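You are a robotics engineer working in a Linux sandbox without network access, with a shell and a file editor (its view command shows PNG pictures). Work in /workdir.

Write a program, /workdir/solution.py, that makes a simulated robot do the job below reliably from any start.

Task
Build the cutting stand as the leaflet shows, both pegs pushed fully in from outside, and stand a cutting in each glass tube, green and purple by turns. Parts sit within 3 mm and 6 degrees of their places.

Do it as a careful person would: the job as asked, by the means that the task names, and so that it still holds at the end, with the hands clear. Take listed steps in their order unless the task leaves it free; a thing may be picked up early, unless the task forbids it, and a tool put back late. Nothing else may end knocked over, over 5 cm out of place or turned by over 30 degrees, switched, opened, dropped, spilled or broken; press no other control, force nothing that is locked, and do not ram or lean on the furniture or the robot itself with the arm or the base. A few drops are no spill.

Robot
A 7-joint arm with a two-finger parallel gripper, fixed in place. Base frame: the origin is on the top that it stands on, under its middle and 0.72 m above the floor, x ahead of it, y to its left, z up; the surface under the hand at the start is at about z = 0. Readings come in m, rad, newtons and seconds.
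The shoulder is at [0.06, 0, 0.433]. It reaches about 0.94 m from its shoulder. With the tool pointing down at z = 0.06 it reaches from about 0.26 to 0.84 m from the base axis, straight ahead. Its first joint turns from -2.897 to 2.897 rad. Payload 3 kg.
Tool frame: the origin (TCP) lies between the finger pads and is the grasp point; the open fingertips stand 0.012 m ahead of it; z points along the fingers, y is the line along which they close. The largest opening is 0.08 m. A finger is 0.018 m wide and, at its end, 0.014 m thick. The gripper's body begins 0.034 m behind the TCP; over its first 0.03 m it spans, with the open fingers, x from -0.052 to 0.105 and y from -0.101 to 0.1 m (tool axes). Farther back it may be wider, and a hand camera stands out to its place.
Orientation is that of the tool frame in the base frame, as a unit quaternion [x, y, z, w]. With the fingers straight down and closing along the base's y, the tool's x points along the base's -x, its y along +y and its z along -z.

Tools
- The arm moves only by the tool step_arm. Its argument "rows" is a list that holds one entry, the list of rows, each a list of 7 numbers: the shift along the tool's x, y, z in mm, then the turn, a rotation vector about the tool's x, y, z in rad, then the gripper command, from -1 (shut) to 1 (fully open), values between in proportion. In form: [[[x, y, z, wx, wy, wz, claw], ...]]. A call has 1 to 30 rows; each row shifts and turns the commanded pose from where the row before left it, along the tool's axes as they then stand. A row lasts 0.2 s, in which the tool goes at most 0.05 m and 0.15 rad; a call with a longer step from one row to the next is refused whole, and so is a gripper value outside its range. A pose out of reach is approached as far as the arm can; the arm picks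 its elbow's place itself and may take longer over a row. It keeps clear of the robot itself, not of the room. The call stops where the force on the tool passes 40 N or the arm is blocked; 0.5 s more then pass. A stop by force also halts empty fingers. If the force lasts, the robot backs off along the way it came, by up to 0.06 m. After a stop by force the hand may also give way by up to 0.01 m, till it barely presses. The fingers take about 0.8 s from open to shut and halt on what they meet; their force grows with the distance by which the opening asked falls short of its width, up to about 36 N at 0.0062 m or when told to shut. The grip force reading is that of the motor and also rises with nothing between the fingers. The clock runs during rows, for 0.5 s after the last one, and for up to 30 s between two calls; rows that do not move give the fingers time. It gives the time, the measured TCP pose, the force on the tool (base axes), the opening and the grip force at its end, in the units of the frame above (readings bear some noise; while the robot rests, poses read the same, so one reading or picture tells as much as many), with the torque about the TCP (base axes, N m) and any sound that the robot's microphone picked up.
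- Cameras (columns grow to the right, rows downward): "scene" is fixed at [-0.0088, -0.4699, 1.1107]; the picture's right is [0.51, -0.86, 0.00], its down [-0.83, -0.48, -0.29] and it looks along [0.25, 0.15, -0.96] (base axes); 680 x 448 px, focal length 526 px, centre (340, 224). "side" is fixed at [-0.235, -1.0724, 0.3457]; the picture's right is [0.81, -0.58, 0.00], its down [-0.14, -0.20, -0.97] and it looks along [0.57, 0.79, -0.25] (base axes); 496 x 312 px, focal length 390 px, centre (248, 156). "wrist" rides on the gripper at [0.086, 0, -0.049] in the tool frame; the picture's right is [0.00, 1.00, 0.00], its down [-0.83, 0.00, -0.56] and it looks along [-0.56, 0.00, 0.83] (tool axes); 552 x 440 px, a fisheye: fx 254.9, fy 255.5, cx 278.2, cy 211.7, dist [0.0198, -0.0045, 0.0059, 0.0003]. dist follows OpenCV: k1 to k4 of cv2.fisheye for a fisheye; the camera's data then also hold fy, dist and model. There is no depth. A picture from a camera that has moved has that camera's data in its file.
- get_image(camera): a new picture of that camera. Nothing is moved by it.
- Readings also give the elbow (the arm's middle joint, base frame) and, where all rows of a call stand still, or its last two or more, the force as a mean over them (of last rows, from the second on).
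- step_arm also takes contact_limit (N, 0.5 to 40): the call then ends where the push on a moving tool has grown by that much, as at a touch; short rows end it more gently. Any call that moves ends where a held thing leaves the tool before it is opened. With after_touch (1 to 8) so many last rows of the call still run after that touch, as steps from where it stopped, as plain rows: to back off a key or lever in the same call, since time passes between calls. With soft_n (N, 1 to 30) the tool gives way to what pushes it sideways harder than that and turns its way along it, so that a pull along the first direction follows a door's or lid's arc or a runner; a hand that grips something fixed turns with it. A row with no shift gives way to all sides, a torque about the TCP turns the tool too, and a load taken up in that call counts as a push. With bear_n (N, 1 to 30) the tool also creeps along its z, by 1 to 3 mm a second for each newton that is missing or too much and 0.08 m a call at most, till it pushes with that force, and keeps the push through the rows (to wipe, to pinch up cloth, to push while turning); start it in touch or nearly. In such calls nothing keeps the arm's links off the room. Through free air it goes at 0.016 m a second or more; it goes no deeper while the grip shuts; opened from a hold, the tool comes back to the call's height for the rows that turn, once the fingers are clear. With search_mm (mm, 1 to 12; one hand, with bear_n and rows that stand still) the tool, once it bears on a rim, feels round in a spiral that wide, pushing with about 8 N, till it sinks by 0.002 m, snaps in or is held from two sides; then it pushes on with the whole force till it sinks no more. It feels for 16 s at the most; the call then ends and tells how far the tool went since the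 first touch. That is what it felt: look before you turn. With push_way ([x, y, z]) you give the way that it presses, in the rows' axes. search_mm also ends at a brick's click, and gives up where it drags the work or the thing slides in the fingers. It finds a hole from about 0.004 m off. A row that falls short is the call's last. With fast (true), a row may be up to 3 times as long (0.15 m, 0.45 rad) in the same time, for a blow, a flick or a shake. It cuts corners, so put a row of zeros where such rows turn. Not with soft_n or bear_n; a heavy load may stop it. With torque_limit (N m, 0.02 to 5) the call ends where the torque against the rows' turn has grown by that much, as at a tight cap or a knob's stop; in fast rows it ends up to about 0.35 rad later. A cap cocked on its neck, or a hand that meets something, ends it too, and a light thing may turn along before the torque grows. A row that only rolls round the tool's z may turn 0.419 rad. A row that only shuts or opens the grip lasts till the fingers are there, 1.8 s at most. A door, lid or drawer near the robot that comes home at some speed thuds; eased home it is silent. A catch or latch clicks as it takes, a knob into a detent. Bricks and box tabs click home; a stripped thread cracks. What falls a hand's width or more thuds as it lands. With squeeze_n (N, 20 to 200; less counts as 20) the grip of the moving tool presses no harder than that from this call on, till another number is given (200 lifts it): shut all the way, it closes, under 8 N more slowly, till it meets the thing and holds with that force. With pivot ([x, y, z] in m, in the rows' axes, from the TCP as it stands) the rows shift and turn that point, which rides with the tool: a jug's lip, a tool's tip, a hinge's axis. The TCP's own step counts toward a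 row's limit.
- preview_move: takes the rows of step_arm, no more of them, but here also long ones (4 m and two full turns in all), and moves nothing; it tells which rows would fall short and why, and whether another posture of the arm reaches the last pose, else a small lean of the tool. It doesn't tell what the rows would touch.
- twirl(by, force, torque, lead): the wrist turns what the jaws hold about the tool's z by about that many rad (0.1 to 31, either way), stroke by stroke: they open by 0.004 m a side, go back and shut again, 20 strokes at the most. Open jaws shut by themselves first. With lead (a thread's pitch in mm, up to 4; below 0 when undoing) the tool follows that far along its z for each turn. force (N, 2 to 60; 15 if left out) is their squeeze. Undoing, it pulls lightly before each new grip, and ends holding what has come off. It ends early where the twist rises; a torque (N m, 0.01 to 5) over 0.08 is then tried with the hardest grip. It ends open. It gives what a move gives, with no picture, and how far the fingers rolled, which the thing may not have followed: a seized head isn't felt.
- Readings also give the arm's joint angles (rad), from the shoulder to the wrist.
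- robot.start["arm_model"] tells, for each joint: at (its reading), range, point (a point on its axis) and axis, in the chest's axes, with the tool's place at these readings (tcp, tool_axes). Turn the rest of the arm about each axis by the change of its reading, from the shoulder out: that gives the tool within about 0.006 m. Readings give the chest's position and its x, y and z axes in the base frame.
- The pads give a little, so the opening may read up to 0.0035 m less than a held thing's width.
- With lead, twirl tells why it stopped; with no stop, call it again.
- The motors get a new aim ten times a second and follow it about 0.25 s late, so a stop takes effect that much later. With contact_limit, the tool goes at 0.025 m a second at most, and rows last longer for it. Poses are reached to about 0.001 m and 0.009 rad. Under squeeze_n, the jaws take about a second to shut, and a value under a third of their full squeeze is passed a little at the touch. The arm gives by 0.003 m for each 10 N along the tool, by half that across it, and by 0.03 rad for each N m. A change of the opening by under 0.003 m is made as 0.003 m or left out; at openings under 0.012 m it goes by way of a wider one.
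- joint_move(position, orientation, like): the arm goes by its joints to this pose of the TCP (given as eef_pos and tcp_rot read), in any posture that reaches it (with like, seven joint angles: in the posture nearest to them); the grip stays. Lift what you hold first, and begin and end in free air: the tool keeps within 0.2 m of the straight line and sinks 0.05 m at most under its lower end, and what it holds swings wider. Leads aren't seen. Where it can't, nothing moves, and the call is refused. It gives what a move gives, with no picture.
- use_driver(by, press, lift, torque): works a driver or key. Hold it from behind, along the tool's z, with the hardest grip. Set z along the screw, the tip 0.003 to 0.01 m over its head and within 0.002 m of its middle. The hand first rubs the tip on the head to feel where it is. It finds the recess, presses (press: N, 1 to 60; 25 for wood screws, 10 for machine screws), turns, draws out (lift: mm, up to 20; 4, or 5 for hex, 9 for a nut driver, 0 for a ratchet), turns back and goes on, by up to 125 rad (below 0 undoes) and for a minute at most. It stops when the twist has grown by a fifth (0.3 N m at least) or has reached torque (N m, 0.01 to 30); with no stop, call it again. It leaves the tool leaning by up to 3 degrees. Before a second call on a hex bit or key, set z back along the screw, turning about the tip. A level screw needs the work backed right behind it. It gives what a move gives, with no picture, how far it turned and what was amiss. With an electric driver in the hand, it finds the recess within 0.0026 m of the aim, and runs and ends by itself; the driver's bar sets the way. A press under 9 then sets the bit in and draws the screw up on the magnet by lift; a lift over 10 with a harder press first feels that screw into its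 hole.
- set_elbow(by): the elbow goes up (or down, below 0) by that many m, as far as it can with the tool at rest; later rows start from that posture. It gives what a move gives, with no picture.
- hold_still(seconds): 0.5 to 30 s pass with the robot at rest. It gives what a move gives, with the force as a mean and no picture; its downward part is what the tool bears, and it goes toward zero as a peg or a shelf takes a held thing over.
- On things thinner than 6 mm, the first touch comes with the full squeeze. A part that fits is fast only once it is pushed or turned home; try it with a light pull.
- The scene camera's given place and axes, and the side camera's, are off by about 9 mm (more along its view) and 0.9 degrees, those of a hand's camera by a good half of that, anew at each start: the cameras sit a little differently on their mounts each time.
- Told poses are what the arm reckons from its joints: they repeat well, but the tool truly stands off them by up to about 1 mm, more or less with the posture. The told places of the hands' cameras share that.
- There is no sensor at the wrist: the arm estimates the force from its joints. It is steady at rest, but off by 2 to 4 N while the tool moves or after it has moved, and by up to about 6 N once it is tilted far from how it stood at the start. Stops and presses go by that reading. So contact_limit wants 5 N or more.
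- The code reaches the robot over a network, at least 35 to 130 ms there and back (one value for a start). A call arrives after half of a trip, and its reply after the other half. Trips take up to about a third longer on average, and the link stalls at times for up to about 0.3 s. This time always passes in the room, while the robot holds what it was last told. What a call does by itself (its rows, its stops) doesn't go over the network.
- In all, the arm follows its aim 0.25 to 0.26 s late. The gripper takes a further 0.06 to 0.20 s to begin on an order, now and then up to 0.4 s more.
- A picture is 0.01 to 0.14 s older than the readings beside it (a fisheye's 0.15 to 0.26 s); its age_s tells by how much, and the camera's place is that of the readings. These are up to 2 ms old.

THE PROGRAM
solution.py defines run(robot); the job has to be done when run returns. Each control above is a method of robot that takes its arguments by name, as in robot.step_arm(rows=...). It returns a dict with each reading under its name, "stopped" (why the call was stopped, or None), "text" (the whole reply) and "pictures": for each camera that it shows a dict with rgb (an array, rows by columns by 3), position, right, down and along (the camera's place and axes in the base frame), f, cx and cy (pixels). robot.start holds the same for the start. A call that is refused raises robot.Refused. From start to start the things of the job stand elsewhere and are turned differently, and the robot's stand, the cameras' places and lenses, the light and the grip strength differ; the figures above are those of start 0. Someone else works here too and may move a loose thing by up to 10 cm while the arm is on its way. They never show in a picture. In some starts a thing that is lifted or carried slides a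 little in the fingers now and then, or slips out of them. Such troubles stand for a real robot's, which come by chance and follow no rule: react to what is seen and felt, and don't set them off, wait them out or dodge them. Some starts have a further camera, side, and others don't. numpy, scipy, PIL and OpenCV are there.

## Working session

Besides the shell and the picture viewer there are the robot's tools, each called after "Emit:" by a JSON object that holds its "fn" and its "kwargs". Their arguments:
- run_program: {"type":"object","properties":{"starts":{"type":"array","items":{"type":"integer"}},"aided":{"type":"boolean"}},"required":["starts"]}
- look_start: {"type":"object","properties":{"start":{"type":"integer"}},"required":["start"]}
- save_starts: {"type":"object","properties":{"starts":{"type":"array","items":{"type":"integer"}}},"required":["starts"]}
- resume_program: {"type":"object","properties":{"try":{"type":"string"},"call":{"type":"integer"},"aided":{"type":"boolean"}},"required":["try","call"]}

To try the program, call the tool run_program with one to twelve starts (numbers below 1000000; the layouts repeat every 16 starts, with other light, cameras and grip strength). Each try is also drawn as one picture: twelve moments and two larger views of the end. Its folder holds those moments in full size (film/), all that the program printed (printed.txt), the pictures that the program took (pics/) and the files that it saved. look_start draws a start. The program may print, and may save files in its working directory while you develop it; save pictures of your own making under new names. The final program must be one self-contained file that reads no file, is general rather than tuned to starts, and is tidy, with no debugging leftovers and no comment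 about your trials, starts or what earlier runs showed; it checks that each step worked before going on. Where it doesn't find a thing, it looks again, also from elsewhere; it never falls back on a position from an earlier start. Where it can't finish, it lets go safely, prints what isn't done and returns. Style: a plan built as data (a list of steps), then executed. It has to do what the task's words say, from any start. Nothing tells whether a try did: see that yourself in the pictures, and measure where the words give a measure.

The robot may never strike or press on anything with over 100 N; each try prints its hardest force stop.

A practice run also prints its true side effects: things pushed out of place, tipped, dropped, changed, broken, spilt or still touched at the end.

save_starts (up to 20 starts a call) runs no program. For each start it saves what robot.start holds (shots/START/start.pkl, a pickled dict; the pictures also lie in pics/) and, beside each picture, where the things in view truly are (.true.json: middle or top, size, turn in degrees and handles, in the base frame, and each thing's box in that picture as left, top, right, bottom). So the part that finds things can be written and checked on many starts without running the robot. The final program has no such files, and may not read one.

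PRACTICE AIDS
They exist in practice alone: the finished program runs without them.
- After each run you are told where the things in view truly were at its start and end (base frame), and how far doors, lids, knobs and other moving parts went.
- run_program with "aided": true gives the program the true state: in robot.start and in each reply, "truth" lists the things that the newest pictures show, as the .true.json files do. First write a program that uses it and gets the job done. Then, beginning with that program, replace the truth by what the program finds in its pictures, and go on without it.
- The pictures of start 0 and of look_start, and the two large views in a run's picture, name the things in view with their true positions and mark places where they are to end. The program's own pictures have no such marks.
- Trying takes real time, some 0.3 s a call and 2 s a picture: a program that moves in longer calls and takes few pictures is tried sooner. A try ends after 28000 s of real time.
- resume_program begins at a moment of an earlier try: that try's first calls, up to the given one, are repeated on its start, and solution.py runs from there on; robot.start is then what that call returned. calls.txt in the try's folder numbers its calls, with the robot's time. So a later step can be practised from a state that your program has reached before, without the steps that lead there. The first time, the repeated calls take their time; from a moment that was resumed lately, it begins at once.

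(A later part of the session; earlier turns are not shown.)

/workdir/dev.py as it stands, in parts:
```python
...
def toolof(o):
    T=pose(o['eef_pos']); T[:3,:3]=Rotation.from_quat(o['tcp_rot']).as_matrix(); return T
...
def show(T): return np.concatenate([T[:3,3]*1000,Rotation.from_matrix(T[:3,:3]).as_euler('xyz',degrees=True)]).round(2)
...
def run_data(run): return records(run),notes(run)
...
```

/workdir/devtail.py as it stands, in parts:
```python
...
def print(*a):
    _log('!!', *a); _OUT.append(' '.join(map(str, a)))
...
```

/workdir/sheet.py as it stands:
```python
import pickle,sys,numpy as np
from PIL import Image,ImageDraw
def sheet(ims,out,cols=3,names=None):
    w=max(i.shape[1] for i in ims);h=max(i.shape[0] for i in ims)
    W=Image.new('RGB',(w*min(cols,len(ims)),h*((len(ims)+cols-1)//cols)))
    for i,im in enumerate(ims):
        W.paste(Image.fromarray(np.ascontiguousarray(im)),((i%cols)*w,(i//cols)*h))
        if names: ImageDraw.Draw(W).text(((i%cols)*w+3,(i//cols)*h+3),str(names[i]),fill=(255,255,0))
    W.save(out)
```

```bash
cd /workdir && cat lg.sh; for s in 26 31 19 18 22 27 29 23; do echo "== $s"; grep -n -E '^!!|loosen|REFUSED|STOP.*40' runs/030_start$s/log.txt | cut -c1-170; done
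```

```text
#!/bin/bash
# lg.sh run from to : compact log
f=$(ls -d /workdir/runs/$1*|head -1); f=$( [ -f $f/log.txt ] && echo $f/log.txt || echo $f/printed.txt )
sed -E 's/t=[0-9.]+ step_arm stopped: stopped in (row [0-9]+): the force on the tool changed.*got/STOP \1/; s/Match\(share=([0-9]\.[0-9]{1,2})[0-9]*, count=([0-9]+)\)/\1 \2/; s/Match\(share=np.float64\(([0-9]\.[0-9]{1,2})[0-9]*\), count=([0-9]+)\)/\1 \2/; s/ +/ /g; s/\[ /[/g; s/ \]/]/g' $f | awk -v a=${2:-0} -v b=${3:-99999} '{ if (match($0,/^ ?\[[0-9]+\]/)) { n=substr($0,RSTART,RLENGTH); gsub(/[^0-9]/,"",n); n+=0 } if (n>=a && n<=b) print }'
== 26
331:[446] loosen Slide 1.5 [133.29 237.08   2.5   -0.   -82.27  59.71]
366:!! green cutting in tube 5: the green cutting isn't where it was
423:!! The stand is built, with a cutting in each tube.
== 31
256:  [278] STOP row 1: the force on the tool passed its limit at 40 N (the readings are from after the stop); the commanded pose is now the measured one F=[-0.1, -1.9, 0
258:!! peg fully in its end: the peg wasn't caught
487:[591] loosen Slide 2.7 [ 51.42 216.25   8.25   0.   -87.85 137.88]
495:[625] loosen Sweep 3.0 [ 73.03 240.95   8.25  -0.   -87.85 135.64]
580:!! The stand is built, with a cutting in each tube.
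== 19
294:!! green cutting in tube 3: the green cutting couldn't be reached
347:[533] loosen Sweep -3.2 [  51.91  217.99    2.5    -0.    -85.51 -157.94]
355:[560] loosen Sweep -9.6 [  42.9   255.99    2.5     0.    -85.51 -179.16]
362:[587] loosen Sweep -9.6 [ 44.42 258.52   2.5    0.   -85.51 179.61]
369:[615] loosen Sweep -4.0 [  53.95  220.74    2.5    -0.    -85.51 -158.91]
376:[639] loosen Sweep -9.6 [  51.97  231.45    2.5    -0.    -85.51 -163.1 ]
383:[662] loosen Slide -9.7 [  45.43  258.28    2.5     0.    -85.51 -174.22]
391:[695] loosen Sweep -2.7 [  87.38  220.58    2.5    -0.    -85.51 -158.1 ]
394:!! green cutting in tube 3: the green cutting can't be brought to its place
400:[719] loosen Sweep -3.7 [ 111.08  216.48    2.5     0.    -85.51 -146.11]
407:[744] loosen Sweep -4.9 [  91.91  227.      2.5    -0.    -85.51 -156.57]
415:[781] loosen Sweep -4.7 [  93.45  223.07    2.5     0.    -85.51 -154.82]
423:[806] loosen Slide -5.6 [  89.62  232.39    2.5     0.    -85.51 -159.39]
431:[838] loosen Slide -4.9 [  82.6   256.34    2.5    -0.    -85.51 -158.45]
439:[873] loosen Slide -5.6 [  91.71  233.38    2.5    -0.    -85.51 -159.09]
447:[906] loosen Slide -5.5 [  82.7   257.62    2.5     0.    -85.51 -159.02]
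450:!! green cutting in tube 3: the green cutting can't be brought to its place
457:[939] loosen Slide -5.3 [  91.76  232.23    2.5     0.    -85.51 -159.17]
465:[973] loosen Slide -5.6 [  81.21  257.06    2.5     0.    -85.51 -159.03]
473:[1007] loosen Slide -5.3 [  92.52  232.62    2.5     0.    -85.51 -159.18]
481:[1041] loosen Slide -5.4 [  82.96  256.11    2.5    -0.    -85.51 -159.73]
489:[1074] loosen Slide -5.4 [  92.93  231.62    2.5     0.    -85.51 -159.4 ]
497:[1108] loosen Slide -5.4 [  82.94  256.43    2.5     0.    -85.51 -159.16]
505:[1141] loosen Slide -5.5 [  92.54  231.95    2.5     0.    -85.51 -159.54]
508:!! green cutting in tube 3: the green cutting can't be brought to its place
515:[1176] loosen Slide -5.7 [  83.06  257.44    2.5     0.    -85.51 -159.51]
523:[1209] loosen Slide -5.4 [  91.98  231.11    2.5     0.    -85.51 -159.12]
531:[1242] loosen Slide -4.9 [  82.4   256.82    2.5     0.    -85.51 -158.84]
539:[1275] loosen Slide -6.1 [  88.21  233.09    2.5    -0.    -85.51 -159.88]
547:[1309] loosen Slide -0.1 [ 201.17  110.01   10.5     0.    -88.77 -115.84]
563:[1441] loosen Slide -3.5 [-186.7   139.97   10.5     0.    -88.77  -88.91]
571:[1476] loosen Slide -4.9 [-127.72  188.67   10.5     0.    -88.77  -95.1 ]
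574:!! green cutting in tube 3: the green cutting can't be brought to its place
575:!! Not done: green cutting in tube 3; board back in its place
== 18
348:  [445] REFUSED joint_move: it found no way there; nothing moved
367:[474] loosen Slide -6.4 [227.48 174.28   2.5    0.   -82.27   7.35]
368:!! purple cutting in tube 2: the purple cutting is hard to get at
499:!! The stand is built, with a cutting in each tube.
== 22
376:  [383] REFUSED joint_move: it found no way there; nothing moved
377:  [385] REFUSED joint_move: it found no way there; nothing moved
415:[444] loosen Sweep 3.1 [177.59 168.17   2.5    0.   -85.51 -53.65]
422:!! purple cutting in tube 2: no free way for the arm
454:!! purple cutting in tube 4: no free way for the arm
506:!! purple cutting in tube 2: the purple cutting doesn't go all the way down
533:[743] loosen Sweep -0.8 [   1.83   52.79   10.5    -0.    -88.77 -168.07]
541:[770] loosen Slide -0.9 [ -0.61  85.57  10.5    0.   -88.77 178.6 ]
570:!! purple cutting in tube 2: the purple cutting doesn't go all the way down
633:!! The stand is built, with a cutting in each tube.
== 27
326:!! tube 3 in the stand: the tube slipped out of the fingers
497:!! tube 3 in the stand: no way to take the tube
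500:!! tube 3 in the stand: no way to take the tube
503:!! tube 3 in the stand: no way to take the tube
506:!! tube 3 in the stand: no way to take the tube
507:!! Not done: tube 3 in the stand; green cutting in tube 1; purple cutting in tube 2; green cutting in tube 3; purple cutting in tube 4; green cutting in tube 5; board
== 29
128:  [153] REFUSED joint_move: it found no way there; nothing moved
334:!! purple cutting in tube 2: the purple cutting couldn't be reached
412:!! green cutting in tube 5: the green cutting doesn't go all the way down
419:[616] loosen Slide 1.7 [148.16 157.53   2.5    0.   -82.27  31.98]
447:!! purple cutting in tube 2: the purple cutting doesn't go all the way down
491:!! purple cutting in tube 2: the purple cutting doesn't go all the way down
511:!! purple cutting in tube 2: the purple cutting doesn't go all the way down
531:!! purple cutting in tube 2: the purple cutting doesn't go all the way down
533:!! Not done: purple cutting in tube 2; board back in its place
== 23
137:  [173] REFUSED joint_move: it found no way there; nothing moved
231:  [275] REFUSED joint_move: it found no way there; nothing moved
232:  [278] REFUSED joint_move: it found no way there; nothing moved
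233:  [279] REFUSED joint_move: it found no way there; nothing moved
249:  [302] REFUSED joint_move: it found no way there; nothing moved
250:  [303] REFUSED joint_move: it found no way there; nothing moved
268:  [329] REFUSED joint_move: it found no way there; nothing moved
269:  [330] REFUSED joint_move: it found no way there; nothing moved
458:!! The stand is built, with a cutting in each tube.
```

```bash
cd /workdir && ./lg.sh 030_start27 290 460 | cut -c1-170 | grep -v candidate | head -90; ./lg.sh 030_start27 290 460 | grep -c candidate
```

```text
[290] stand 0.79 336 False [312.56 356.56 22.82 0.13 -0.12 104.7] lean -0.0
[290] sight peg 0.92 21 [-10.65 0.02 0.02 -1.51 -0.29 0.67]
[294] stand 0.76 112 False [312.13 356.71 22.19 0.07 0.05 104.71] lean -0.0
[301] stand 0.88 344 False [312.88 356.11 22.61 -0.16 -0.09 104.74] lean -0.0
[301] sight peg 0.77 23 [-1.82 0.03 0.01 -1.29 0.33 0.04]
[304] stand 0.78 154 False [312.47 355.9 22.23 0.08 -0.01 104.76] lean 0.0
[310] stand 0.87 332 False [313.21 355.52 22.51 -0.04 -0.11 104.71] lean 0.0
[310] sight peg 0.72 24 [-0.17 0.07 0.01 0.03 -0.06 -0.77]
[310] === step tube 1 in the stand t 509.7 cpu 76
[310] take tube True (np.float64(0.0), array([0., 0., 102., 180., 0., -30.]))
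[313] recognise tube 0.73 347 [-0.13 -0.64 0.7 -0.13 -0.07 0.04]
[316] width 0.0245 squeeze 25.1 off [0.01 0.23 -0.25 0.08 0.03 0.25]
[322] held 0.77 41 [0.24 0.16 0.13 0.12 0.05 -0.29]
[322] stand 0.77 340 False [312.18 354.8 21.71 0.27 -0.09 104.51] lean 0.0
[324] land [-0.12 1.24]
[325] land [0.32 0.96]
[326] land [-0.06 -0.53]
[327] held 0.7 42 [-0.07 0.39 0.14 0.18 0.18 -0.29]
[327] stand 0.75 252 False [313.13 354.78 21.92 0.03 -0.04 104.62] lean -0.0
[327] before [-0.06 0.12 0.09]
 [328] STOP row 2 touch F=[-1.4, 0.5, 1.3]
[328] short 72.68790789928148
 [329] STOP row 2: it sank and bears again, or is held from two sides; the commanded pose is now the measured one F=[-1.4, -0.4, 1.6]
[329] short 29.32955445729696
 [330] STOP row 2: it sank and bears again, or is held from two sides; the commanded pose is now the measured one F=[-0.3, -0.6, -0.1]
[330] short -2.214887823573677
[333] stand 0.72 240 False [312.52 354.83 22.18 -0.03 0.07 104.66] lean 0.0
[333] sight tube 0.81 12 [0.03 -0.06 0.01 0.05 0.04 0.]
[333] === step tube 2 in the stand t 575.3 cpu 79
[333] take tube True (np.float64(0.0), array([0., 0., 102., 180., 0., -90.]))
[336] recognise tube 0.80 330 [0.23 0.76 -0.19 -0.06 -0.02 0.02]
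[339] width 0.0253 squeeze 25.5 off [-0.15 -0.29 -0.29 0. -0.11 0.08]
[345] held 0.52 40 [-0.33 0.03 0.1 0.06 0.36 -0.1]
[345] stand 0.79 298 False [312.62 355.25 22.19 -0.17 0.06 104.59] lean 0.0
[347] land [0.52 -0.02]
[348] held 0.65 40 [-0.11 0.11 0.06 0.07 0.31 -0.1]
[348] stand 0.75 283 False [312.67 355.16 22.11 -0.17 0.08 104.56] lean 0.0
[348] before [0.27 0.17 -0.11]
 [349] STOP row 9 touch F=[-0.9, -0.1, 0.5]
[349] short -1.113022882220139
[352] stand 0.7 280 False [312.26 355.01 22.22 0.08 0.04 104.61] lean 0.0
[352] sight tube 0.64 15 [0.2 -0.17 -0.04 0.2 0.12 0.]
[352] === step tube 3 in the stand t 612.4 cpu 82
[352] take tube True (np.float64(0.3), array([0., 0., 102., 180., 0., 0.]))
[356] recognise tube 0.81 341 [-0.08 -0.43 -0.16 0.04 -0.06 -0.11]
[359] width 0.0239 squeeze 26.0 off [0.07 -0.61 0.04 -0.08 0.08 0.22]
 [360] STOP row 5: the held thing left the tool; the commanded pose is now the measured one F=[-1.8, 0.2, 1.0]
!! tube 3 in the stand: the tube slipped out of the fingers
[360] === step tube 4 in the stand t 629.0 cpu 82
[366] search tube False [332.45 690.24 53.84 -0.08 -0.06 92.21]
[372] search tube False [332.45 690.24 53.84 -0.08 -0.06 92.21]
[378] search tube False [332.45 690.24 53.84 -0.08 -0.06 92.21]
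[385] search tube False [332.45 690.24 53.84 -0.08 -0.06 92.21]
[391] search tube False [332.45 690.24 53.84 -0.08 -0.06 92.21]
[397] search tube False [332.45 690.24 53.84 -0.08 -0.06 92.21]
[403] search tube False [332.45 690.24 53.84 -0.08 -0.06 92.21]
[409] search tube False [332.45 690.24 53.84 -0.08 -0.06 92.21]
[409] take tube True (np.float64(0.4), array([0., 0., 102., -180., 0., -150.]))
[412] recognise tube 0.85 251 [0.12 0.18 -0.48 0. 0.19 0.03]
[415] width 0.0245 squeeze 25.7 off [0.08 0.42 0.42 0.06 0.1 -0.05]
[420] held 0.64 41 [-0.2 0.16 -0.66 0.16 0.13 0.02]
[420] stand 0.78 330 False [312.67 355.41 21.65 -0.17 -0.04 104.71] lean -0.0
[422] land [-0.61 0.26]
[423] held 0.71 40 [0.02 0.04 -0.38 0.01 0.06 0.02]
[423] stand 0.75 427 False [312.33 355.3 22.1 -0.08 0.01 104.75] lean 0.0
[423] before [-0.31 0.29 -0.43]
 [424] STOP row 10 touch F=[-2.3, -0.6, 1.1]
[424] short -1.4260025899358908
[427] stand 0.74 478 False [312.47 355.44 21.97 -0.12 -0.04 104.78] lean 0.0
[427] sight tube 0.68 15 [-0.15 -0.15 -0.06 0.1 -0.24 -0.]
[427] === step tube 5 in the stand t 768.3 cpu 118
[427] take tube True (np.float64(0.7), array([0., 0., 102., 180., 15., 165.]))
[430] recognise tube 0.80 147 [-0.18 -0. -0.11 0.2 0.23 0.06]
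[433] width 0.0251 squeeze 25.7 off [0.33 -0.48 0.31 -0.15 0.06 -0.12]
[438] held 0.62 38 [-0.57 0.37 -0.55 0.04 0.23 0.1]
[438] stand 0.78 489 False [312.32 355.05 22.22 -0.05 0.11 104.61] lean -0.0
[440] land [0.04 -0.09]
[441] held 0.63 40 [-0.4 0.3 -0.46 0.06 0.23 0.09]
[441] stand 0.76 453 False [312.36 355.22 22.22 -0.01 0.04 104.56] lean 0.0
[441] before [-0.22 -0.01 0.18]
 [442] STOP row 10 touch F=[-1.3, 0.1, 1.2]
[442] short -1.4229056159942404
[445] stand 0.77 448 False [312.22 355.17 22.31 -0.18 0.04 104.71] lean -0.0
[445] sight tube 0.57 11 [0.04 0.03 -0.01 -0.04 0.05 -0.]
[445] === step tube 3 in the stand t 807.4 cpu 121
[451] search tube False [332.45 690.24 53.84 -0.08 -0.06 92.21]
[457] search tube True [342.19 705.1 20.46 2.16 86.34 95.53]
[457] take tube False None
!! tube 3 in the stand: no way to take the tube
[457] === step tube 3 in the stand t 827.9 cpu 130
130
```

```bash
cd /workdir && ./lg.sh 030_start29 540 900 | cut -c1-150 | grep -v -E 'candidate|land' | head -150
```

```text
[544] held 1.0 30 [-2.3 -0.23 1.61 -0.77 -0.01 5.13]
[560] search green cutting True [603.65 310.06 3.1 -69.19 -76.69 85.04]
[560] take green cutting True (np.float64(5.2), array([9.15, -2.73, 112.35, -180. , 75. , -16.6]))
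[566] recognise green cutting 1.0 46 [0.56 0.34 0.49 -0.47 0.1 1.05]
[566] take green cutting True (np.float64(5.2), array([9.1 , -2.9 , 112.35, -180. , 75. , -17.69]))
[570] recognise green cutting 1.0 46 [-0.13 -0.04 -0.01 0.02 0.08 -1.46]
[573] width 0.0041 squeeze 6.0 off [0.18 0.25 -0.38 -0.2 -0.2 0.06]
[579] held 0.97 35 [-3.38 0.29 -0.34 3.38 0.08 1.01]
[579] stand 0.97 13 False [340.91 336.25 21.79 -0.01 -0.01 88.94] lean -0.0
[580] gate 94.02225956520267 tip 0 [0. 0. 0.]
[582] held 0.86 37 [-8.08 0.79 -1.67 5.02 0.05 1.26]
[582] stand 0.49 110 False [340.91 336.25 21.79 -0.01 -0.01 88.94] lean -0.0
[582] before [-0.21 -1.19 4.5]
[584] held 0.71 38 [-17.62 -0.35 0.28 -0.22 1.89 0.33]
[584] stand 0.33 207 False [340.91 336.25 21.79 -0.01 -0.01 88.94] lean -0.0
[584] inside [0.43 -0.89 -7.03]
[584] gate 94.02225956520267 tip 0 [0. 0. 0.]
[586] held 0.78 37 [-7.24 1.06 -1.71 5.95 0.02 1.49]
[586] stand 0.35 187 False [340.91 336.25 21.79 -0.01 -0.01 88.94] lean -0.0
[586] before [-1.05 -0.94 -9.33]
[588] held 0.63 38 [-7.24 1.06 -1.71 5.95 0.02 1.49]
[588] stand 0.35 231 False [340.91 336.25 21.79 -0.01 -0.01 88.94] lean -0.0
[588] inside [-1.08 -0.83 -28.84]
 [589] STOP row 4 touch F=[-0.1, -0.9, -2.3]
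!! green cutting in tube 5: the green cutting doesn't go all the way down
[589] === step purple cutting in tube 2 t 1103.2 cpu 134
[594] held 0.97 36 [-3.15 -0.7 -0.36 -5.31 0.03 -1.65]
[610] search green cutting True [603.48 326.51 3.54 -71.19 -75.7 99.68]
[610] take purple cutting False None
[616] recognise purple cutting 0.93 30 [0.21 -0.3 0.31 0.34 0.33 -6.01]
[616] take purple cutting False None
[616] loosen Slide 1.7 [148.16 157.53 2.5 0. -82.27 31.98]
[619] drag board 0.97 211 [334.82 690.73 0.28 0.23 -0.06 90.04] [332.61 637.84 0. 0. 0. 105.95]
[621] width 0.0401 squeeze 24.8 off [-0.17 0.04 -0.4 -0.08 0.08 0.04]
[630] search board True [334.08 639.32 0. 0. 0. 101.99]
[642] search purple cutting True [171.95 847.41 3.55 72.84 -66.75 53.32]
[642] take purple cutting True (np.float64(13.3), array([9.05, 3.04, 112.35, -180. , 75. , 18.54]))
[648] recognise purple cutting 1.0 46 [-1.12 -0.07 -3.08 0.61 1.25 44.58]
[648] take purple cutting False (np.float64(11.4), array([7.77, -1. , 72.36, -159.09, -75.86, 154.62]))
[653] recognise purple cutting 0.95 46 [-0.1 -0.02 -0.07 0.02 0.19 3.77]
[656] width 0.0041 squeeze 7.1 off [-0.27 0.39 -0.49 -0.01 0.06 -0.03]
[662] held 1.0 46 [-4.04 0.14 1.6 3.86 -0.23 4.61]
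[678] search purple cutting True [609.42 435.68 2.88 -82.83 -54.59 78.12]
[678] take purple cutting True (np.float64(9.1), array([6.1 , -4.36, 116. , -144.47, 90. , 0.]))
[684] recognise purple cutting 0.95 46 [-0.13 0.31 0.62 0.14 0.5 -11.99]
[684] take purple cutting True (np.float64(9.3), array([6.88, -2.98, 116. , -156.57, 90. , 0.]))
[687] recognise purple cutting 0.97 44 [-0.16 -0.03 -0.01 -0.07 0.2 -1.09]
[690] width 0.0041 squeeze 5.6 off [-0.32 0.25 -0.55 0.1 0.16 -0.15]
[696] held 0.97 32 [-3.87 -0.59 0.81 -4.92 -0.33 -0.05]
[696] stand 0.0 0 False [340.91 336.25 21.79 -0.01 -0.01 88.94] lean -0.0
[697] gate 100.775651432192 tip 0 [0. 0. 0.]
[699] held 0.97 31 [-3.32 -0.43 1.35 -3.93 -0.35 -0.15]
[699] stand 0.0 0 False [340.91 336.25 21.79 -0.01 -0.01 88.94] lean -0.0
[699] before [0.07 1.03 -0.08]
[701] held 0.97 31 [-3.62 -0.45 0.83 -4.16 -0.34 -0.1]
[701] stand 0.82 21 False [341.33 336.26 21.71 -0.01 0.01 89.01] lean -0.0
[701] inside [-0.19 0.16 -20.08]
 [702] STOP row 5 touch F=[1.6, -1.1, 0.4]
!! purple cutting in tube 2: the purple cutting doesn't go all the way down
[702] === step green cutting in tube 5 t 1311.4 cpu 158
[707] held 0.88 32 [-3.74 -0.35 0.22 -4.31 -0.32 0.38]
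[723] search purple cutting True [608.31 479.71 2.7 -78.61 -65.61 106.92]
[723] take green cutting True (np.float64(4.9), array([10.14, -3.24, 105.22, 180. , 60. , -17.71]))
[729] recognise green cutting 0.95 46 [-0.35 0.28 -0.17 -0.31 0.34 -1.81]
[729] take green cutting True (np.float64(4.8), array([10.23, -2.92, 105.22, -180. , 60. , -15.91]))
[733] recognise green cutting 1.0 46 [0.03 0.38 0.21 0.08 0.16 -0.03]
[736] width 0.0041 squeeze 5.6 off [-0.21 -0.47 -0.66 0.01 -0.04 -0.11]
[742] held 0.95 40 [-2.74 0.74 -1.62 3.35 0.79 1.62]
[742] stand 0.84 79 False [341.14 336.64 22.63 0.02 -0.01 89.03] lean -0.0
[743] gate 85.52660117641373 tip 0 [0. 0. 0.]
[745] held 0.98 40 [-0.12 -0.23 0.47 -0.73 -1.09 -0.24]
[745] stand 0.72 143 False [341.06 336.83 22.27 0.01 -0.08 89.03] lean -0.0
[745] before [3.68 1.07 -2.72]
[747] held 0.98 40 [-0.83 0.02 -0.31 0.65 -0.46 0.3]
[747] stand 0.67 153 False [341.12 337.16 22.42 0. -0.09 88.96] lean -0.0
[747] before [-1.65 -0.5 1.2]
[749] held 0.95 39 [-3.14 0.2 -0.86 1.44 -2.16 0.77]
[749] stand 0.65 200 False [341.15 336.47 22.02 -0.01 -0.01 89.04] lean 0.0
[749] inside [3.04 -0.9 -16.42]
[756] stand 0.81 177 False [341.74 336.72 22.08 -0.23 -0.04 88.96] lean 0.0
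[756] sight green cutting 0.94 18 [3.47 3.94 -0.35 2.86 -3.71 -11.53]
[759] stand 0.84 636 False [341.12 336.51 21.98 -0.01 0.02 89.09] lean -0.0
[759] sight green cutting 0.94 37 [4.33 3.48 5.25 2.49 -5.78 -10.62]
[759] === step purple cutting in tube 2 t 1423.9 cpu 169
[759] take purple cutting True (np.float64(9.3), array([6.84, -3.07, 116. , -155.8 , 90. , 0.]))
[765] recognise purple cutting 0.95 46 [-0.1 0.4 0.06 -0.14 0.43 -4.04]
[765] take purple cutting True (np.float64(9.4), array([7.04, -2.58, 116. , -159.85, 90. , 0.]))
[768] recognise purple cutting 0.97 44 [-0.31 0.02 0.15 0.11 0.21 0.84]
[771] width 0.0034 squeeze 5.6 off [-0.09 0.33 -0.21 -0.06 -0. -0.18]
[777] held 0.97 32 [-3.49 -1.02 1. -8.8 -0.25 -0.1]
[777] stand 0.0 0 False [341.12 336.51 21.98 -0.01 0.02 89.09] lean 0.0
[778] gate 100.56846589472407 tip 0 [0. 0. 0.]
[780] held 0.97 30 [0.24 -0.88 0.69 -7.98 -0.29 -0.16]
[780] stand 0.0 0 False [341.12 336.51 21.98 -0.01 0.02 89.09] lean 0.0
[780] before [0.39 0.35 -4.19]
[782] held 0.94 31 [-1.07 -0.87 0.59 -8.43 -0.25 -0.23]
[782] stand 0.72 18 False [341.11 336.58 21.76 -0.01 -0.01 88.96] lean 0.0
[782] inside [0.21 -0.29 -22.48]
 [783] STOP row 5 touch F=[1.5, -1.7, 2.2]
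!! purple cutting in tube 2: the purple cutting doesn't go all the way down
[783] === step purple cutting in tube 2 t 1470.9 cpu 173
[788] held 0.84 32 [-3.57 -0.94 0.61 -8.1 -0.23 0.24]
[804] search purple cutting True [593.49 315.04 2.5 -77.82 -66.09 105.57]
[804] take purple cutting True (np.float64(10.2), array([6.87, -3.01, 116. , -156.34, 90. , 0.]))
[811] recognise purple cutting 1.0 46 [0.05 -0.09 0.59 -0.38 -0.25 -1.16]
[811] take purple cutting True (np.float64(10.2), array([6.93, -2.87, 116. , -157.49, 90. , 0.]))
[814] recognise purple cutting 0.97 44 [0. 0.07 0. -0.13 -0.01 0.64]
[817] width 0.0041 squeeze 5.2 off [-0.36 0.11 0.17 0.19 0.28 -0.14]
[823] held 0.94 32 [-3.55 -0.56 0.51 -4.54 -0.25 -0.04]
[823] stand 0.0 0 False [341.11 336.58 21.76 -0.01 -0.01 88.96] lean 0.0
[824] gate 100.80880200215469 tip 0 [0. 0. 0.]
[826] held 0.97 31 [-3.82 -0.56 0.19 -4.85 -0.22 -0.08]
[826] stand 0.0 0 False [341.11 336.58 21.76 -0.01 -0.01 88.96] lean -0.0
[826] before [-0.19 -0.27 -0.25]
[828] held 0.94 33 [-3.61 -0.69 0.42 -4.81 -0.21 0.01]
[828] stand 0.7 16 False [341.02 336.53 21.86 -0.03 0.01 88.82] lean 0.0
[828] inside [-0.24 -0.25 -19.85]
 [829] STOP row 5 touch F=[0.6, -1.6, -1.0]
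!! purple cutting in tube 2: the purple cutting doesn't go all the way down
[829] === step purple cutting in tube 2 t 1552.1 cpu 181
[834] held 0.81 32 [-3.71 -0.38 -0.08 -4.29 -0.23 0.17]
[850] search purple cutting True [594.12 314.95 2.79 -77.82 -66.32 105.98]
[850] take purple cutting True (np.float64(10.2), array([6.88, -2.98, 116. , -156.56, 90. , 0.]))
[857] recognise purple cutting 1.0 46 [-0.22 0.25 0.66 -0.24 -0.27 -0.52]
[857] take purple cutting True (np.float64(10.2), array([6.91, -2.92, 116. , -157.08, 90. , 0.]))
[860] recognise purple cutting 1.0 44 [0.05 -0.19 0.19 -0.44 -0.06 0.84]
[863] width 0.0037 squeeze 5.8 off [-0.09 -0.16 -0.48 0.09 0.23 -0.18]
[869] held 0.94 34 [-4.94 -0.64 0.86 -4.49 -0.01 0.01]
[869] stand 0.0 0 False [341.02 336.53 21.86 -0.03 0.01 88.82] lean -0.0
[870] gate 100.55474673200563 tip 0 [0. 0. 0.]
[872] held 0.94 32 [-3.77 -0.47 0.95 -3.57 0. -0.02]
[872] stand 0.0 0 False [341.02 336.53 21.86 -0.03 0.01 88.82] lean -0.0
[872] before [-0.28 0.47 -1.08]
[874] held 0.94 34 [-5.79 -0.52 0.93 -4.3 -0. -0.07]
[874] stand 0.77 22 False [340.74 336.61 21.86 0.02 0.02 88.73] lean -0.0
[874] inside [-0.08 0.06 -19.25]
 [875] STOP row 5 touch F=[0.6, -1.2, 0.2]
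!! purple cutting in tube 2: the purple cutting doesn't go all the way down
[880] held 0.79 33 [-4.85 -0.37 0.17 -4.16 -0.01 0.18]
!! Not done: purple cutting in tube 2; board back in its place
```

```bash
cd /workdir && cat ov.py | head -50; ./lg.sh 030_start29 470 545 | cut -c1-150 | grep -v -E 'candidate|land' | head -60; ./py ov.py 030_start29 z1 k2 588 701 782 828
```

```text
from dev import *
run=sys.argv[1]; ims=[]; zoom=2; crop=None; cols=2; raw=False
for a in sys.argv[2:]:
    if a[0]=='z': zoom=int(a[1:]); continue
    if a[0]=='c': crop=list(map(int,a[1:].split(','))); continue
    if a[0]=='k': cols=int(a[1:]); continue
    if a=='raw': raw=not raw; continue
    if a[0]=='@': run=a[1:]; continue
    v,B=state_at(run,int(a))
    sh=[b for b in B if b.kind in('base','end','rail','peg','tube','cutting','board','tray')]
    im=np.ascontiguousarray(draw(v,[] if raw else sh,[b for b in B if b not in sh],zoom,gain=min(2.5,110/np.median(v.rgb)),crop=crop))
    cv2.putText(im,a,(8,25),0,.8,(255,255,0),2); ims.append(im)
save(tile(ims,cols),'ov')
[470] held 0.97 39 [-0.62 0.38 0.63 3.88 -0.4 1.02]
[470] stand 0.0 0 False [341.54 336.92 22.2 0.03 -0.13 89.13] lean -0.0
[471] gate 46.87019427393284 tip 0 [0. 0. 0.]
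[473] held 0.97 39 [-1.98 0.79 0.06 6.18 1.79 1.7]
[473] stand 0.77 130 False [340.97 337.52 21.82 -0. -0.16 89.22] lean -0.0
[473] before [-2.79 -2.9 1.19]
[475] held 0.98 40 [-1.19 -0.29 0.91 -2.45 2.04 -0.53]
[475] stand 0.77 112 False [341.13 337.28 21.94 0.01 -0.2 89.23] lean -0.0
[475] before [-0.33 0.67 -1.26]
[477] held 0.92 38 [-1.55 0.89 0.9 6.84 0.86 1.97]
[477] stand 0.78 218 False [340.54 337.85 22.05 -0.08 -0.08 89.] lean 0.0
[477] inside [0.35 1.18 -20.78]
[484] stand 0.84 302 False [340.6 336.87 21.84 0.28 0.01 89.01] lean -0.0
[484] sight green cutting 0.95 21 [2.92 -0. 10.96 -4.28 -1.38 -45.05]
[488] stand 0.8 587 False [341.53 337.11 22.33 0.03 -0.06 89.08] lean 0.0
[488] sight green cutting 0.94 38 [-1.98 4.85 4.45 -3.14 3.02 -49.78]
[488] === step purple cutting in tube 4 t 915.6 cpu 114
[488] take purple cutting True (np.float64(5.9), array([-7.41, 3.38, 113.77, 180. , -60. , -24.55]))
[495] recognise purple cutting 1.0 46 [-0.91 0.2 1.3 0.01 0.49 -1.85]
[495] take purple cutting True (np.float64(5.9), array([-7.51, 3.14, 113.77, 180. , -60. , -22.7]))
[499] recognise purple cutting 0.97 46 [-0.09 0.74 -0.19 0.32 -0.04 -0.78]
[502] width 0.0037 squeeze 5.9 off [-0.01 0.01 -0.83 0.04 0.06 0.03]
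[508] held 0.98 46 [-1.91 0.48 1.56 3.34 1.33 -2.06]
[508] stand 0.89 124 False [341.53 337.12 22.62 -0.19 -0.06 89.01] lean -0.0
[509] gate 68.95641329533288 tip 0 [0. 0. 0.]
[511] held 0.98 46 [-1.9 0.36 1.55 3.22 1.36 -2.23]
[511] stand 0.87 133 False [341.84 337.22 22.63 -0.25 -0.03 89.03] lean 0.0
[511] before [-0.46 -0.18 0.43]
[513] held 0.98 46 [-2.03 0.52 1.59 3.54 1.65 -2.14]
[513] stand 0.86 144 False [341.73 337.06 22.43 -0.11 -0.05 89.05] lean -0.0
[513] inside [0.72 0.4 -19.65]
[520] stand 0.78 257 False [341.66 336.68 22.38 -0.07 0.01 88.99] lean 0.0
[520] sight purple cutting 0.94 18 [-6.39 4.74 0.17 -4.15 5.99 -45.02]
[523] stand 0.85 611 False [341.09 336.79 22.07 0.03 -0.01 89.04] lean -0.0
[523] sight purple cutting 0.86 36 [-6.66 3.71 0.39 -4.75 5.79 -45.2]
[523] === step green cutting in tube 5 t 988.7 cpu 122
[523] take green cutting False (np.float64(12.5), array([9.98, 2.77, 26.76, -127.62, -83.7 , 143.69]))
[531] recognise green cutting 1.0 46 [0.47 0.6 -0.35 0.46 -0.45 1.82]
[531] take green cutting False (np.float64(11.5), array([8.67, 2.1 , 25.45, -124.45, -83.93, 138.66]))
[535] recognise green cutting 0.97 34 [-0.68 0.2 -0.51 0.25 0.13 -1.39]
[538] width 0.0041 squeeze 7.3 off [-0.01 0.69 -1.32 -0.14 -0.02 -0.02]
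[544] held 1.0 30 [-2.3 -0.23 1.61 -0.77 -0.01 5.13]
```

View /workdir/v/ov.png

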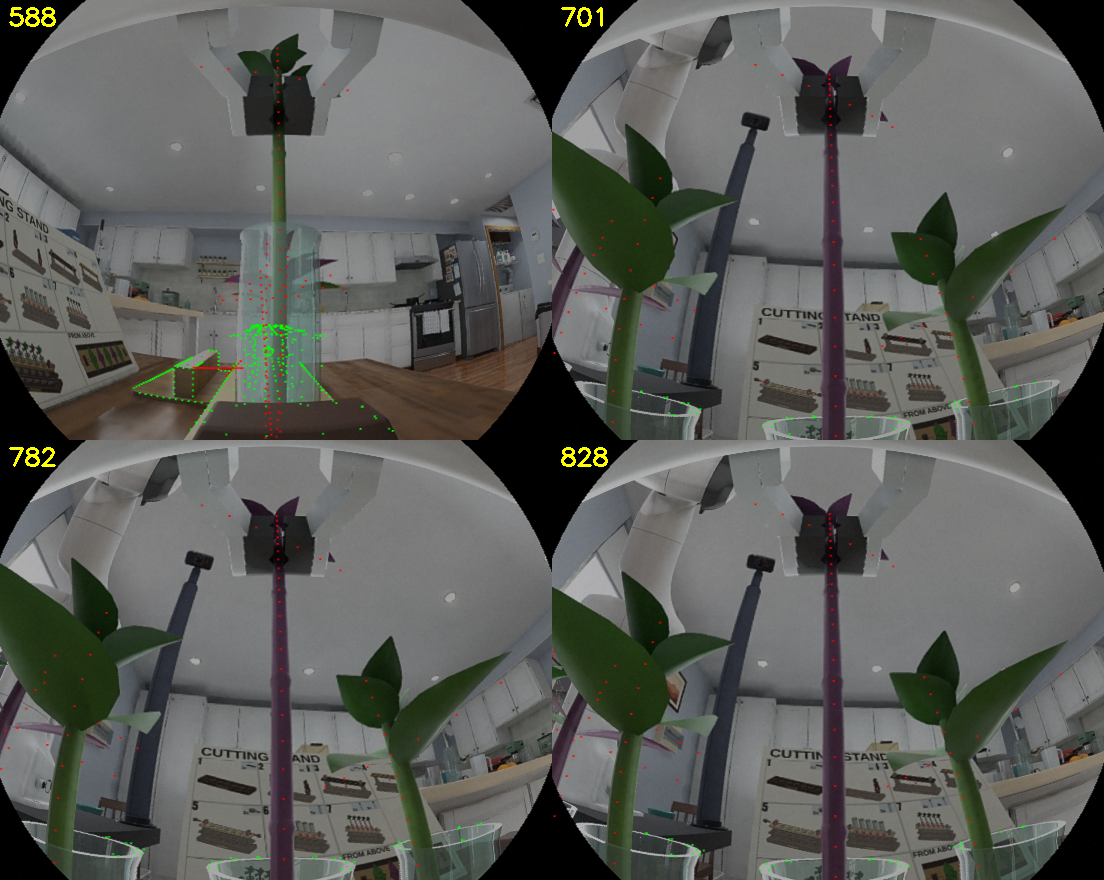

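```bash
cd /workdir && ./lg.sh 030_start29 300 470 | cut -c1-150 | grep -E 'step|short|sight|STOP|!!' | head -70; cat > t58.py <<'EOF'
from dev import *
run=sys.argv[1]; L,N=run_data(run)
for n in map(int,sys.argv[2:]):
    name,kw,r=L[n]
    if isinstance(r,str): print(n,name,r); continue
    print(n,name,{k:v for k,v in kw.items() if k not in('rows',)}, np.array(kw['rows'][0]).sum(0)[:6].round(1) if 'rows' in kw else '', show(toolof(r)),'F',r['force'],'T',r['ft_torque'],'w',r['width'],r['grasp_force'],(r.get('stopped') or '')[:30])
EOF
./py t58.py 030_start29 587 588 589 590 591 700 701 702 703 704
```

```text
[300] sight tube 0.74 18 [-0.07 0.1 -0.09 -0.15 -0.06 0.]
[300] === step tube 4 in the stand t 496.0 cpu 80
 [315] STOP row 2 touch F=[0.6, 0.4, -1.5]
[315] short 72.5444747727971
 [316] STOP row 2: it sank and bears again, or is held from two sides; the commanded pose is now the measured one F=[1.9, 1.1, -0.1]
[316] short -0.8272593268849812
[319] sight tube 0.74 22 [-0.27 -0.09 -0.11 0.26 -0.22 -0.]
[319] === step tube 5 in the stand t 539.9 cpu 83
 [334] STOP row 2 touch F=[2.6, 2.1, 2.1]
[334] short 72.89254274633917
 [335] STOP row 2: it sank and bears again, or is held from two sides; the commanded pose is now the measured one F=[1.0, 0.5, 0.3]
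[335] short 30.207221968514133
[336] short 28.22337673845841
[337] short 25.92033215427998
[338] short 23.79430831338444
[342] sight tube 0.52 20 [0.14 0.03 0. -0.03 0.16 -0.]
[346] sight tube 0.41 29 [0.16 -0.22 0.1 0.12 0.09 0.]
[350] sight tube 0.43 28 [0.08 0.14 0.25 -0.15 -0.12 -0.]
[354] sight tube 0.58 12 [-0.11 0.22 -0.01 -0.24 -0.13 0.]
[354] === step green cutting in tube 1 t 667.4 cpu 90
[387] sight green cutting 0.89 19 [3.08 -3.49 4.58 -4.48 -6.16 -9.61]
[390] sight green cutting 0.97 38 [2.76 -3.76 3.72 -5.38 -4.69 -4.35]
[390] === step purple cutting in tube 2 t 733.4 cpu 97
!! purple cutting in tube 2: the purple cutting couldn't be reached
[438] === step green cutting in tube 3 t 829.1 cpu 106
587 step_arm {'contact_limit': 7} [31.2  0.2  7.3  0.   0.  -0. ] [ 338.9   242.3   208.5  -178.84   76.97  -91.67] F [-0.8, -0.4, -0.1] T [0.19, 0.05, -0.08] w 0.0041 5.6 Traceback (most recent call last):
  File "/workdir/t58.py", line 6, in <module>
    print(n,name,{k:v for k,v in kw.items() if k not in('rows',)}, np.array(kw['rows'][0]).sum(0)[:6].round(1) if 'rows' in kw else '', show(toolof(r)),'F',r['force'],'T',r['ft_torque'],'w',r['width'],r['grasp_force'],(r.get('stopped') or '')[:30])
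                                                                                                                                             ~~~~~~^^^
  File "/workdir/dev.py", line 22, in toolof
    T=pose(o['eef_pos']); T[:3,:3]=Rotation.from_quat(o['tcp_rot']).as_matrix(); return T
           ~^^^^^^^^^^^
KeyError: 'eef_pos'
```

```bash
cd /workdir && cat > t59.py <<'EOF'
import glob,re,collections
C=collections.Counter(); ex={}
for f in sorted(glob.glob('runs/0[12345]*/log.txt')):
    if int(f[5:8])<18: continue
    seq=[];n0=None
    for l in open(f):
        m=re.match(r'\[(\d+)\]\s+short (-?[\d.]+)',l)
        if m: seq.append(float(m[2])); n0=n0 or m[1]
        elif seq and 'STOP' not in l:
            k=tuple('T' if s>60 else 'L' if s>20 else 'b' if s>2 else 'ok' for s in seq)
            C[k]+=1; ex.setdefault(k,[]).append((f[5:-8],n0,[round(s) for s in seq])); seq=[];n0=None
for k,c in C.most_common(): print(c,k,ex[k][:3] if c<6 else '')
EOF
./py t59.py; sed -i 's/    if isinstance(r,str): print(n,name,r); continue/    if isinstance(r,str) or "eef_pos" not in r: print(n,name,r if isinstance(r,str) else ""); continue/' t58.py; ./py t58.py 030_start29 333 334 335 336 337 338 589 590 700 702 703; ./py - <<'EOF'
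from dev import *
L,N=run_data('030_start29')
for n in (335,336,337): print(L[n][2]['text'][:420],'\n')
EOF
```

```text
69 ('ok',) 
14 ('L', 'ok') 
10 ('T', 'ok') 
7 ('T', 'L', 'ok') 
2 ('T', 'T', 'T') [('024_start1', '552', [93, 92, 90]), ('024_start14', '331', [71, 69, 68])]
2 ('L', 'L', 'L') [('024_start1', '573', [48, 47, 47]), ('024_start14', '339', [27, 25, 25])]
2 ('L', 'b', 'ok') [('024_start14', '347', [25, 18, -15]), ('024_start8', '476', [37, 7, -1])]
1 ('T', 'T', 'L', 'L', 'ok') [('024_start1', '505', [73, 70, 34, 26, -5])]
1 ('T', 'T', 'T', 'T') [('024_start1', '564', [99, 90, 89, 88])]
1 ('L', 'b', 'b', 'b') [('024_start1', '581', [44, 7, 7, 7])]
1 ('T', 'T', 'T', 'T', 'T') [('024_start14', '318', [79, 77, 74, 73, 71])]
1 ('T', 'L', 'L', 'ok') [('024_start4', '331', [75, 31, 26, -4])]
1 ('T', 'L', 'L', 'L', 'L') [('030_start29', '334', [73, 30, 28, 26, 24])]
333 get_image 
334 step_arm {'contact_limit': 7} [-22.4  -0.1  85.1   0.   -0.    0. ] [ 340.9   256.2   192.9  -179.97  -14.57  -76.17] F [2.6, 2.1, 2.1] T [-0.18, 0.2, -0.08] w 0.0252 25.3 stopped in row 2: the force on
335 step_arm {'bear_n': 8, 'search_mm': 4, 'push_way': [-0.25152385245090636, 0.0005636679995482674, 0.9678509357988142]} [0. 0. 0. 0. 0. 0.] [342.2  259.2  150.2  179.21 -15.47 -75.79] F [1.0, 0.5, 0.3] T [0.04, -0.05, 0.14] w 0.0252 25.0 stopped in row 2: it sank and 
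336 step_arm {'bear_n': 8, 'search_mm': 4, 'push_way': [-0.2667774452196719, -0.013233365699356375, 0.9636673039770169]} [0. 0. 0. 0. 0. 0.] [338.4  261.5  148.2  179.08 -15.93 -77.57] F [2.6, 0.2, 6.7] T [-0.46, 0.0, -0.12] w 0.0252 25.0 
337 step_arm {'bear_n': 8, 'search_mm': 4, 'push_way': [-0.2745131786979407, -0.015490223547541399, 0.96145856265135]} [0. 0. 0. 0. 0. 0.] [338.   264.6  145.9  179.06 -15.83 -79.14] F [0.7, 0.1, 9.2] T [-0.37, 0.13, -0.1] w 0.0252 25.1 
338 step_arm {'bear_n': 8, 'search_mm': 4, 'push_way': [-0.2727701548024744, -0.015770064859138733, 0.9619499715179435]} [0. 0. 0. 0. 0. 0.] [338.4  264.2  143.8  179.6  -14.97 -80.7 ] F [1.5, 3.5, 6.8] T [0.09, 0.08, -0.04] w 0.0252 24.8 
589 step_arm {'contact_limit': 7} [63.5  0.4 14.8  0.   0.  -0. ] [ 338.2   242.4   175.4  -178.9    76.85  -91.61] F [-0.1, -0.9, -2.3] T [0.36, 0.04, -0.31] w 0.0041 5.5 stopped in row 4: the force on
590 step_arm {'contact_limit': 10} [-105.1   -1.2  -22.2   -0.1    0.    -0. ] [ 338.8   245.7   282.5  -179.9    74.89  -88.8 ] F [-0.2, 0.9, -1.6] T [0.3, 0.09, -0.32] w 0.0041 5.3 
700 step_arm {'contact_limit': 7} [32.  -0.   0.2  0.  -0.  -0. ] [350.2  375.2  225.   169.41  89.67 -17.48] F [2.0, -0.7, -0.2] T [0.05, -0.04, -0.29] w 0.0041 5.5 
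702 step_arm {'contact_limit': 7} [80.7 -0.1  0.5  0.  -0.  -0. ] [349.4  376.2  180.5  156.88  89.82 -30.01] F [1.6, -1.1, 0.4] T [0.12, 0.03, -0.41] w 0.0041 6.0 stopped in row 5: the force on
703 step_arm {'contact_limit': 10} [-98.6   0.1  -0.6   0.   -0.   -0. ] [349.4  375.1  279.3  156.88  89.82 -30.01] F [0.5, -1.5, -2.2] T [0.04, 0.17, -0.49] w 0.0041 5.8 
time_s: 576.9
eef_pos: [0.3422, 0.2592, 0.1502]
tcp_rot: [0.781, -0.609, 0.102, 0.088]
force: [1.0, 0.5, 0.3]
mean force: [1.52, 1.06, 3.65]
ft_torque: [0.04, -0.05, 0.14]
width: 0.0252
grasp_force: 25.0
joint angles: [0.728, 0.246, 0.031, 2.63, -0.539, 0.473, -0.55]
elbow: [0.1749, 0.1061, 0.7189]
joints allow a turn about the tool's z of: [3.665, -3.316]
the tool went since the first touch: [0.001, 0.0024, -0.0424] 

time_s: 594.0
eef_pos: [0.3384, 0.2615, 0.1482]
tcp_rot: [0.771, -0.621, 0.103, 0.093]
force: [2.6, 0.2, 6.7]
mean force: [0.65, 1.72, 7.14]
ft_torque: [-0.46, 0.0, -0.12]
width: 0.0252
grasp_force: 25.0
joint angles: [0.724, 0.255, 0.047, 2.623, -0.534, 0.485, -0.513]
elbow: [0.177, 0.1078, 0.7181]
joints allow a turn about the tool's z of: [3.665, -3.316]
the tool went since the first touch: [-0.0038, 0.002, -0.002 

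time_s: 610.8
eef_pos: [0.338, 0.2646, 0.1459]
tcp_rot: [0.763, -0.632, 0.101, 0.094]
force: [0.7, 0.1, 9.2]
mean force: [2.88, 2.14, 7.6]
ft_torque: [-0.37, 0.13, -0.1]
width: 0.0252
grasp_force: 25.1
joint angles: [0.714, 0.265, 0.063, 2.615, -0.525, 0.489, -0.49]
elbow: [0.1791, 0.11, 0.7161]
joints allow a turn about the tool's z of: [3.665, -3.316]
the tool went since the first touch: [-0.0006, 0.0029, -0.002]
c 
```

```bash
cd /workdir && ./lg.sh 030_start31 268 300 | cut -c1-190 | grep -v -E 'candidate|land'; ./py t58.py 030_start31 274 275 276 277 278 279 280; grep -n -B8 "peg wasn't" runs/028_start2/log.txt | cut -c1-200; ./py ov.py 030_start31 c150,40,400,260 z2 k2 275 raw 275
```

```text
[272] stand 0.9 305 False [230.79 -290.01 21.95 0.1 0.09 -109.99] lean 0.0
[272] sight peg 0.82 23 [-0.94 0.16 -0.04 0.81 0.18 -0.33]
[272] === step peg fully in its end t 433.4 cpu 77
[272] take peg False (np.float64(6.5), array([6.27, 0.56, 12.32, -175.4 , -35.77, 106.65]))
[275] recognise peg 0.88 35 [-0.29 -0. -0.02 -0.09 -0.09 0.9]
 [278] STOP row 1: the force on the tool passed its limit at 40 N (the readings are from after the stop); the commanded pose is now the measured one F=[-0.1, -1.9, 0.6]
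[278] width 0.0202 squeeze 22.1 off [0.47 -0.62 -0.84 0.02 -0.01 -0.22]
!! peg fully in its end: the peg wasn't caught
[279] === step peg fully in its end t 448.1 cpu 78
[286] search tray True [305.31 46.79 0. 0. 0. 22.44]
[292] search peg True [235.45 -71.33 14.03 1.38 0.22 92.7]
[292] take peg False (np.float64(8.6), array([6.27, 0.56, 12.32, -175.4 , -35.77, 106.65]))
[295] recognise peg 0.88 34 [0.69 -0.4 -0.06 -0.12 -0.08 1.02]
[298] width 0.0398 squeeze 22.3 off [-0.23 -0.47 -0.79 -0.16 -0.01 -0.08]
274 step_arm {} [0. 0. 0. 0. 0. 0.] [ 259.2   -52.2    76.   -175.65  -35.6  -140.19] F [-1.2, -0.8, -0.9] T [-0.03, 0.02, 0.12] w 0.0498 0.0 
275 get_image 
276 step_arm {'contact_limit': 10} [ 0.3  0.2 55.1  0.  -0.  -0. ] [ 237.    -76.1    31.1  -175.6   -35.64 -139.18] F [0.0, -1.7, -1.5] T [0.2, 0.1, 0.23] w 0.0498 0.0 
277 step_arm {'contact_limit': 10} [ 0.  0.  5. -0. -0.  0.] [ 235.8   -78.4    27.2  -175.6   -35.64 -139.18] F [-1.0, -2.0, -1.2] T [0.23, 0.04, 0.23] w 0.0498 0.1 
278 step_arm {'squeeze_n': 200} [0. 0. 0. 0. 0. 0.] [ 235.8   -78.9    28.3  -175.61  -35.67 -139.13] F [-0.1, -1.9, 0.6] T [0.26, 0.11, 0.16] w 0.0202 22.1 stopped in row 1: the force on
279 step_arm {} [0. 0. 0. 0. 0. 0.] [ 236.    -78.7    27.6  -175.68  -35.61 -139.26] F [-0.7, -2.4, 0.6] T [0.21, -0.01, 0.15] w 0.0493 0.1 
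280 step_arm {'contact_limit': 10} [ -0.2  -0.5 -60.   -0.   -0.    0. ] [ 259.2   -53.5    76.5  -175.6   -35.64 -139.18] F [-0.5, -2.8, -1.0] T [0.15, 0.1, 0.04] w 0.0493 0.1 
776-[689]   sight peg Match(share=0.7105472825822376, count=21) [-0.45  0.09 -0.01  0.38  0.01 -0.11]
777-[694]     stand 0.86 487 False [ 258.59 -282.44   22.     -0.06   -0.18 -100.45] lean -0.0
778-[701]     stand 0.84 329 False [ 259.55 -282.24   22.18    0.05    0.04 -100.59] lean 0.0
779-[701]   sight peg Match(share=0.7421107623260468, count=20) [-0.29  0.19 -0.    0.86 -0.09 -1.47]
780-[701] === step peg fully in its end t 985.4 cpu 89
781-[701] take peg False (np.float64(6.6), array([   6.27,    0.56,   12.32, -175.4 ,  -35.77,  106.65]))
782-[704] recognise peg Match(share=0.8572247702289711, count=33) [-0.44 -0.72 -0.19 -0.05 -0.02  0.34]
783-[707] width 0.0152 squeeze 26.0 off [ 0.17 -0.76 -0.27  0.1  -0.15  0.16]
784:!! peg fully in its end: the peg wasn't caught
```

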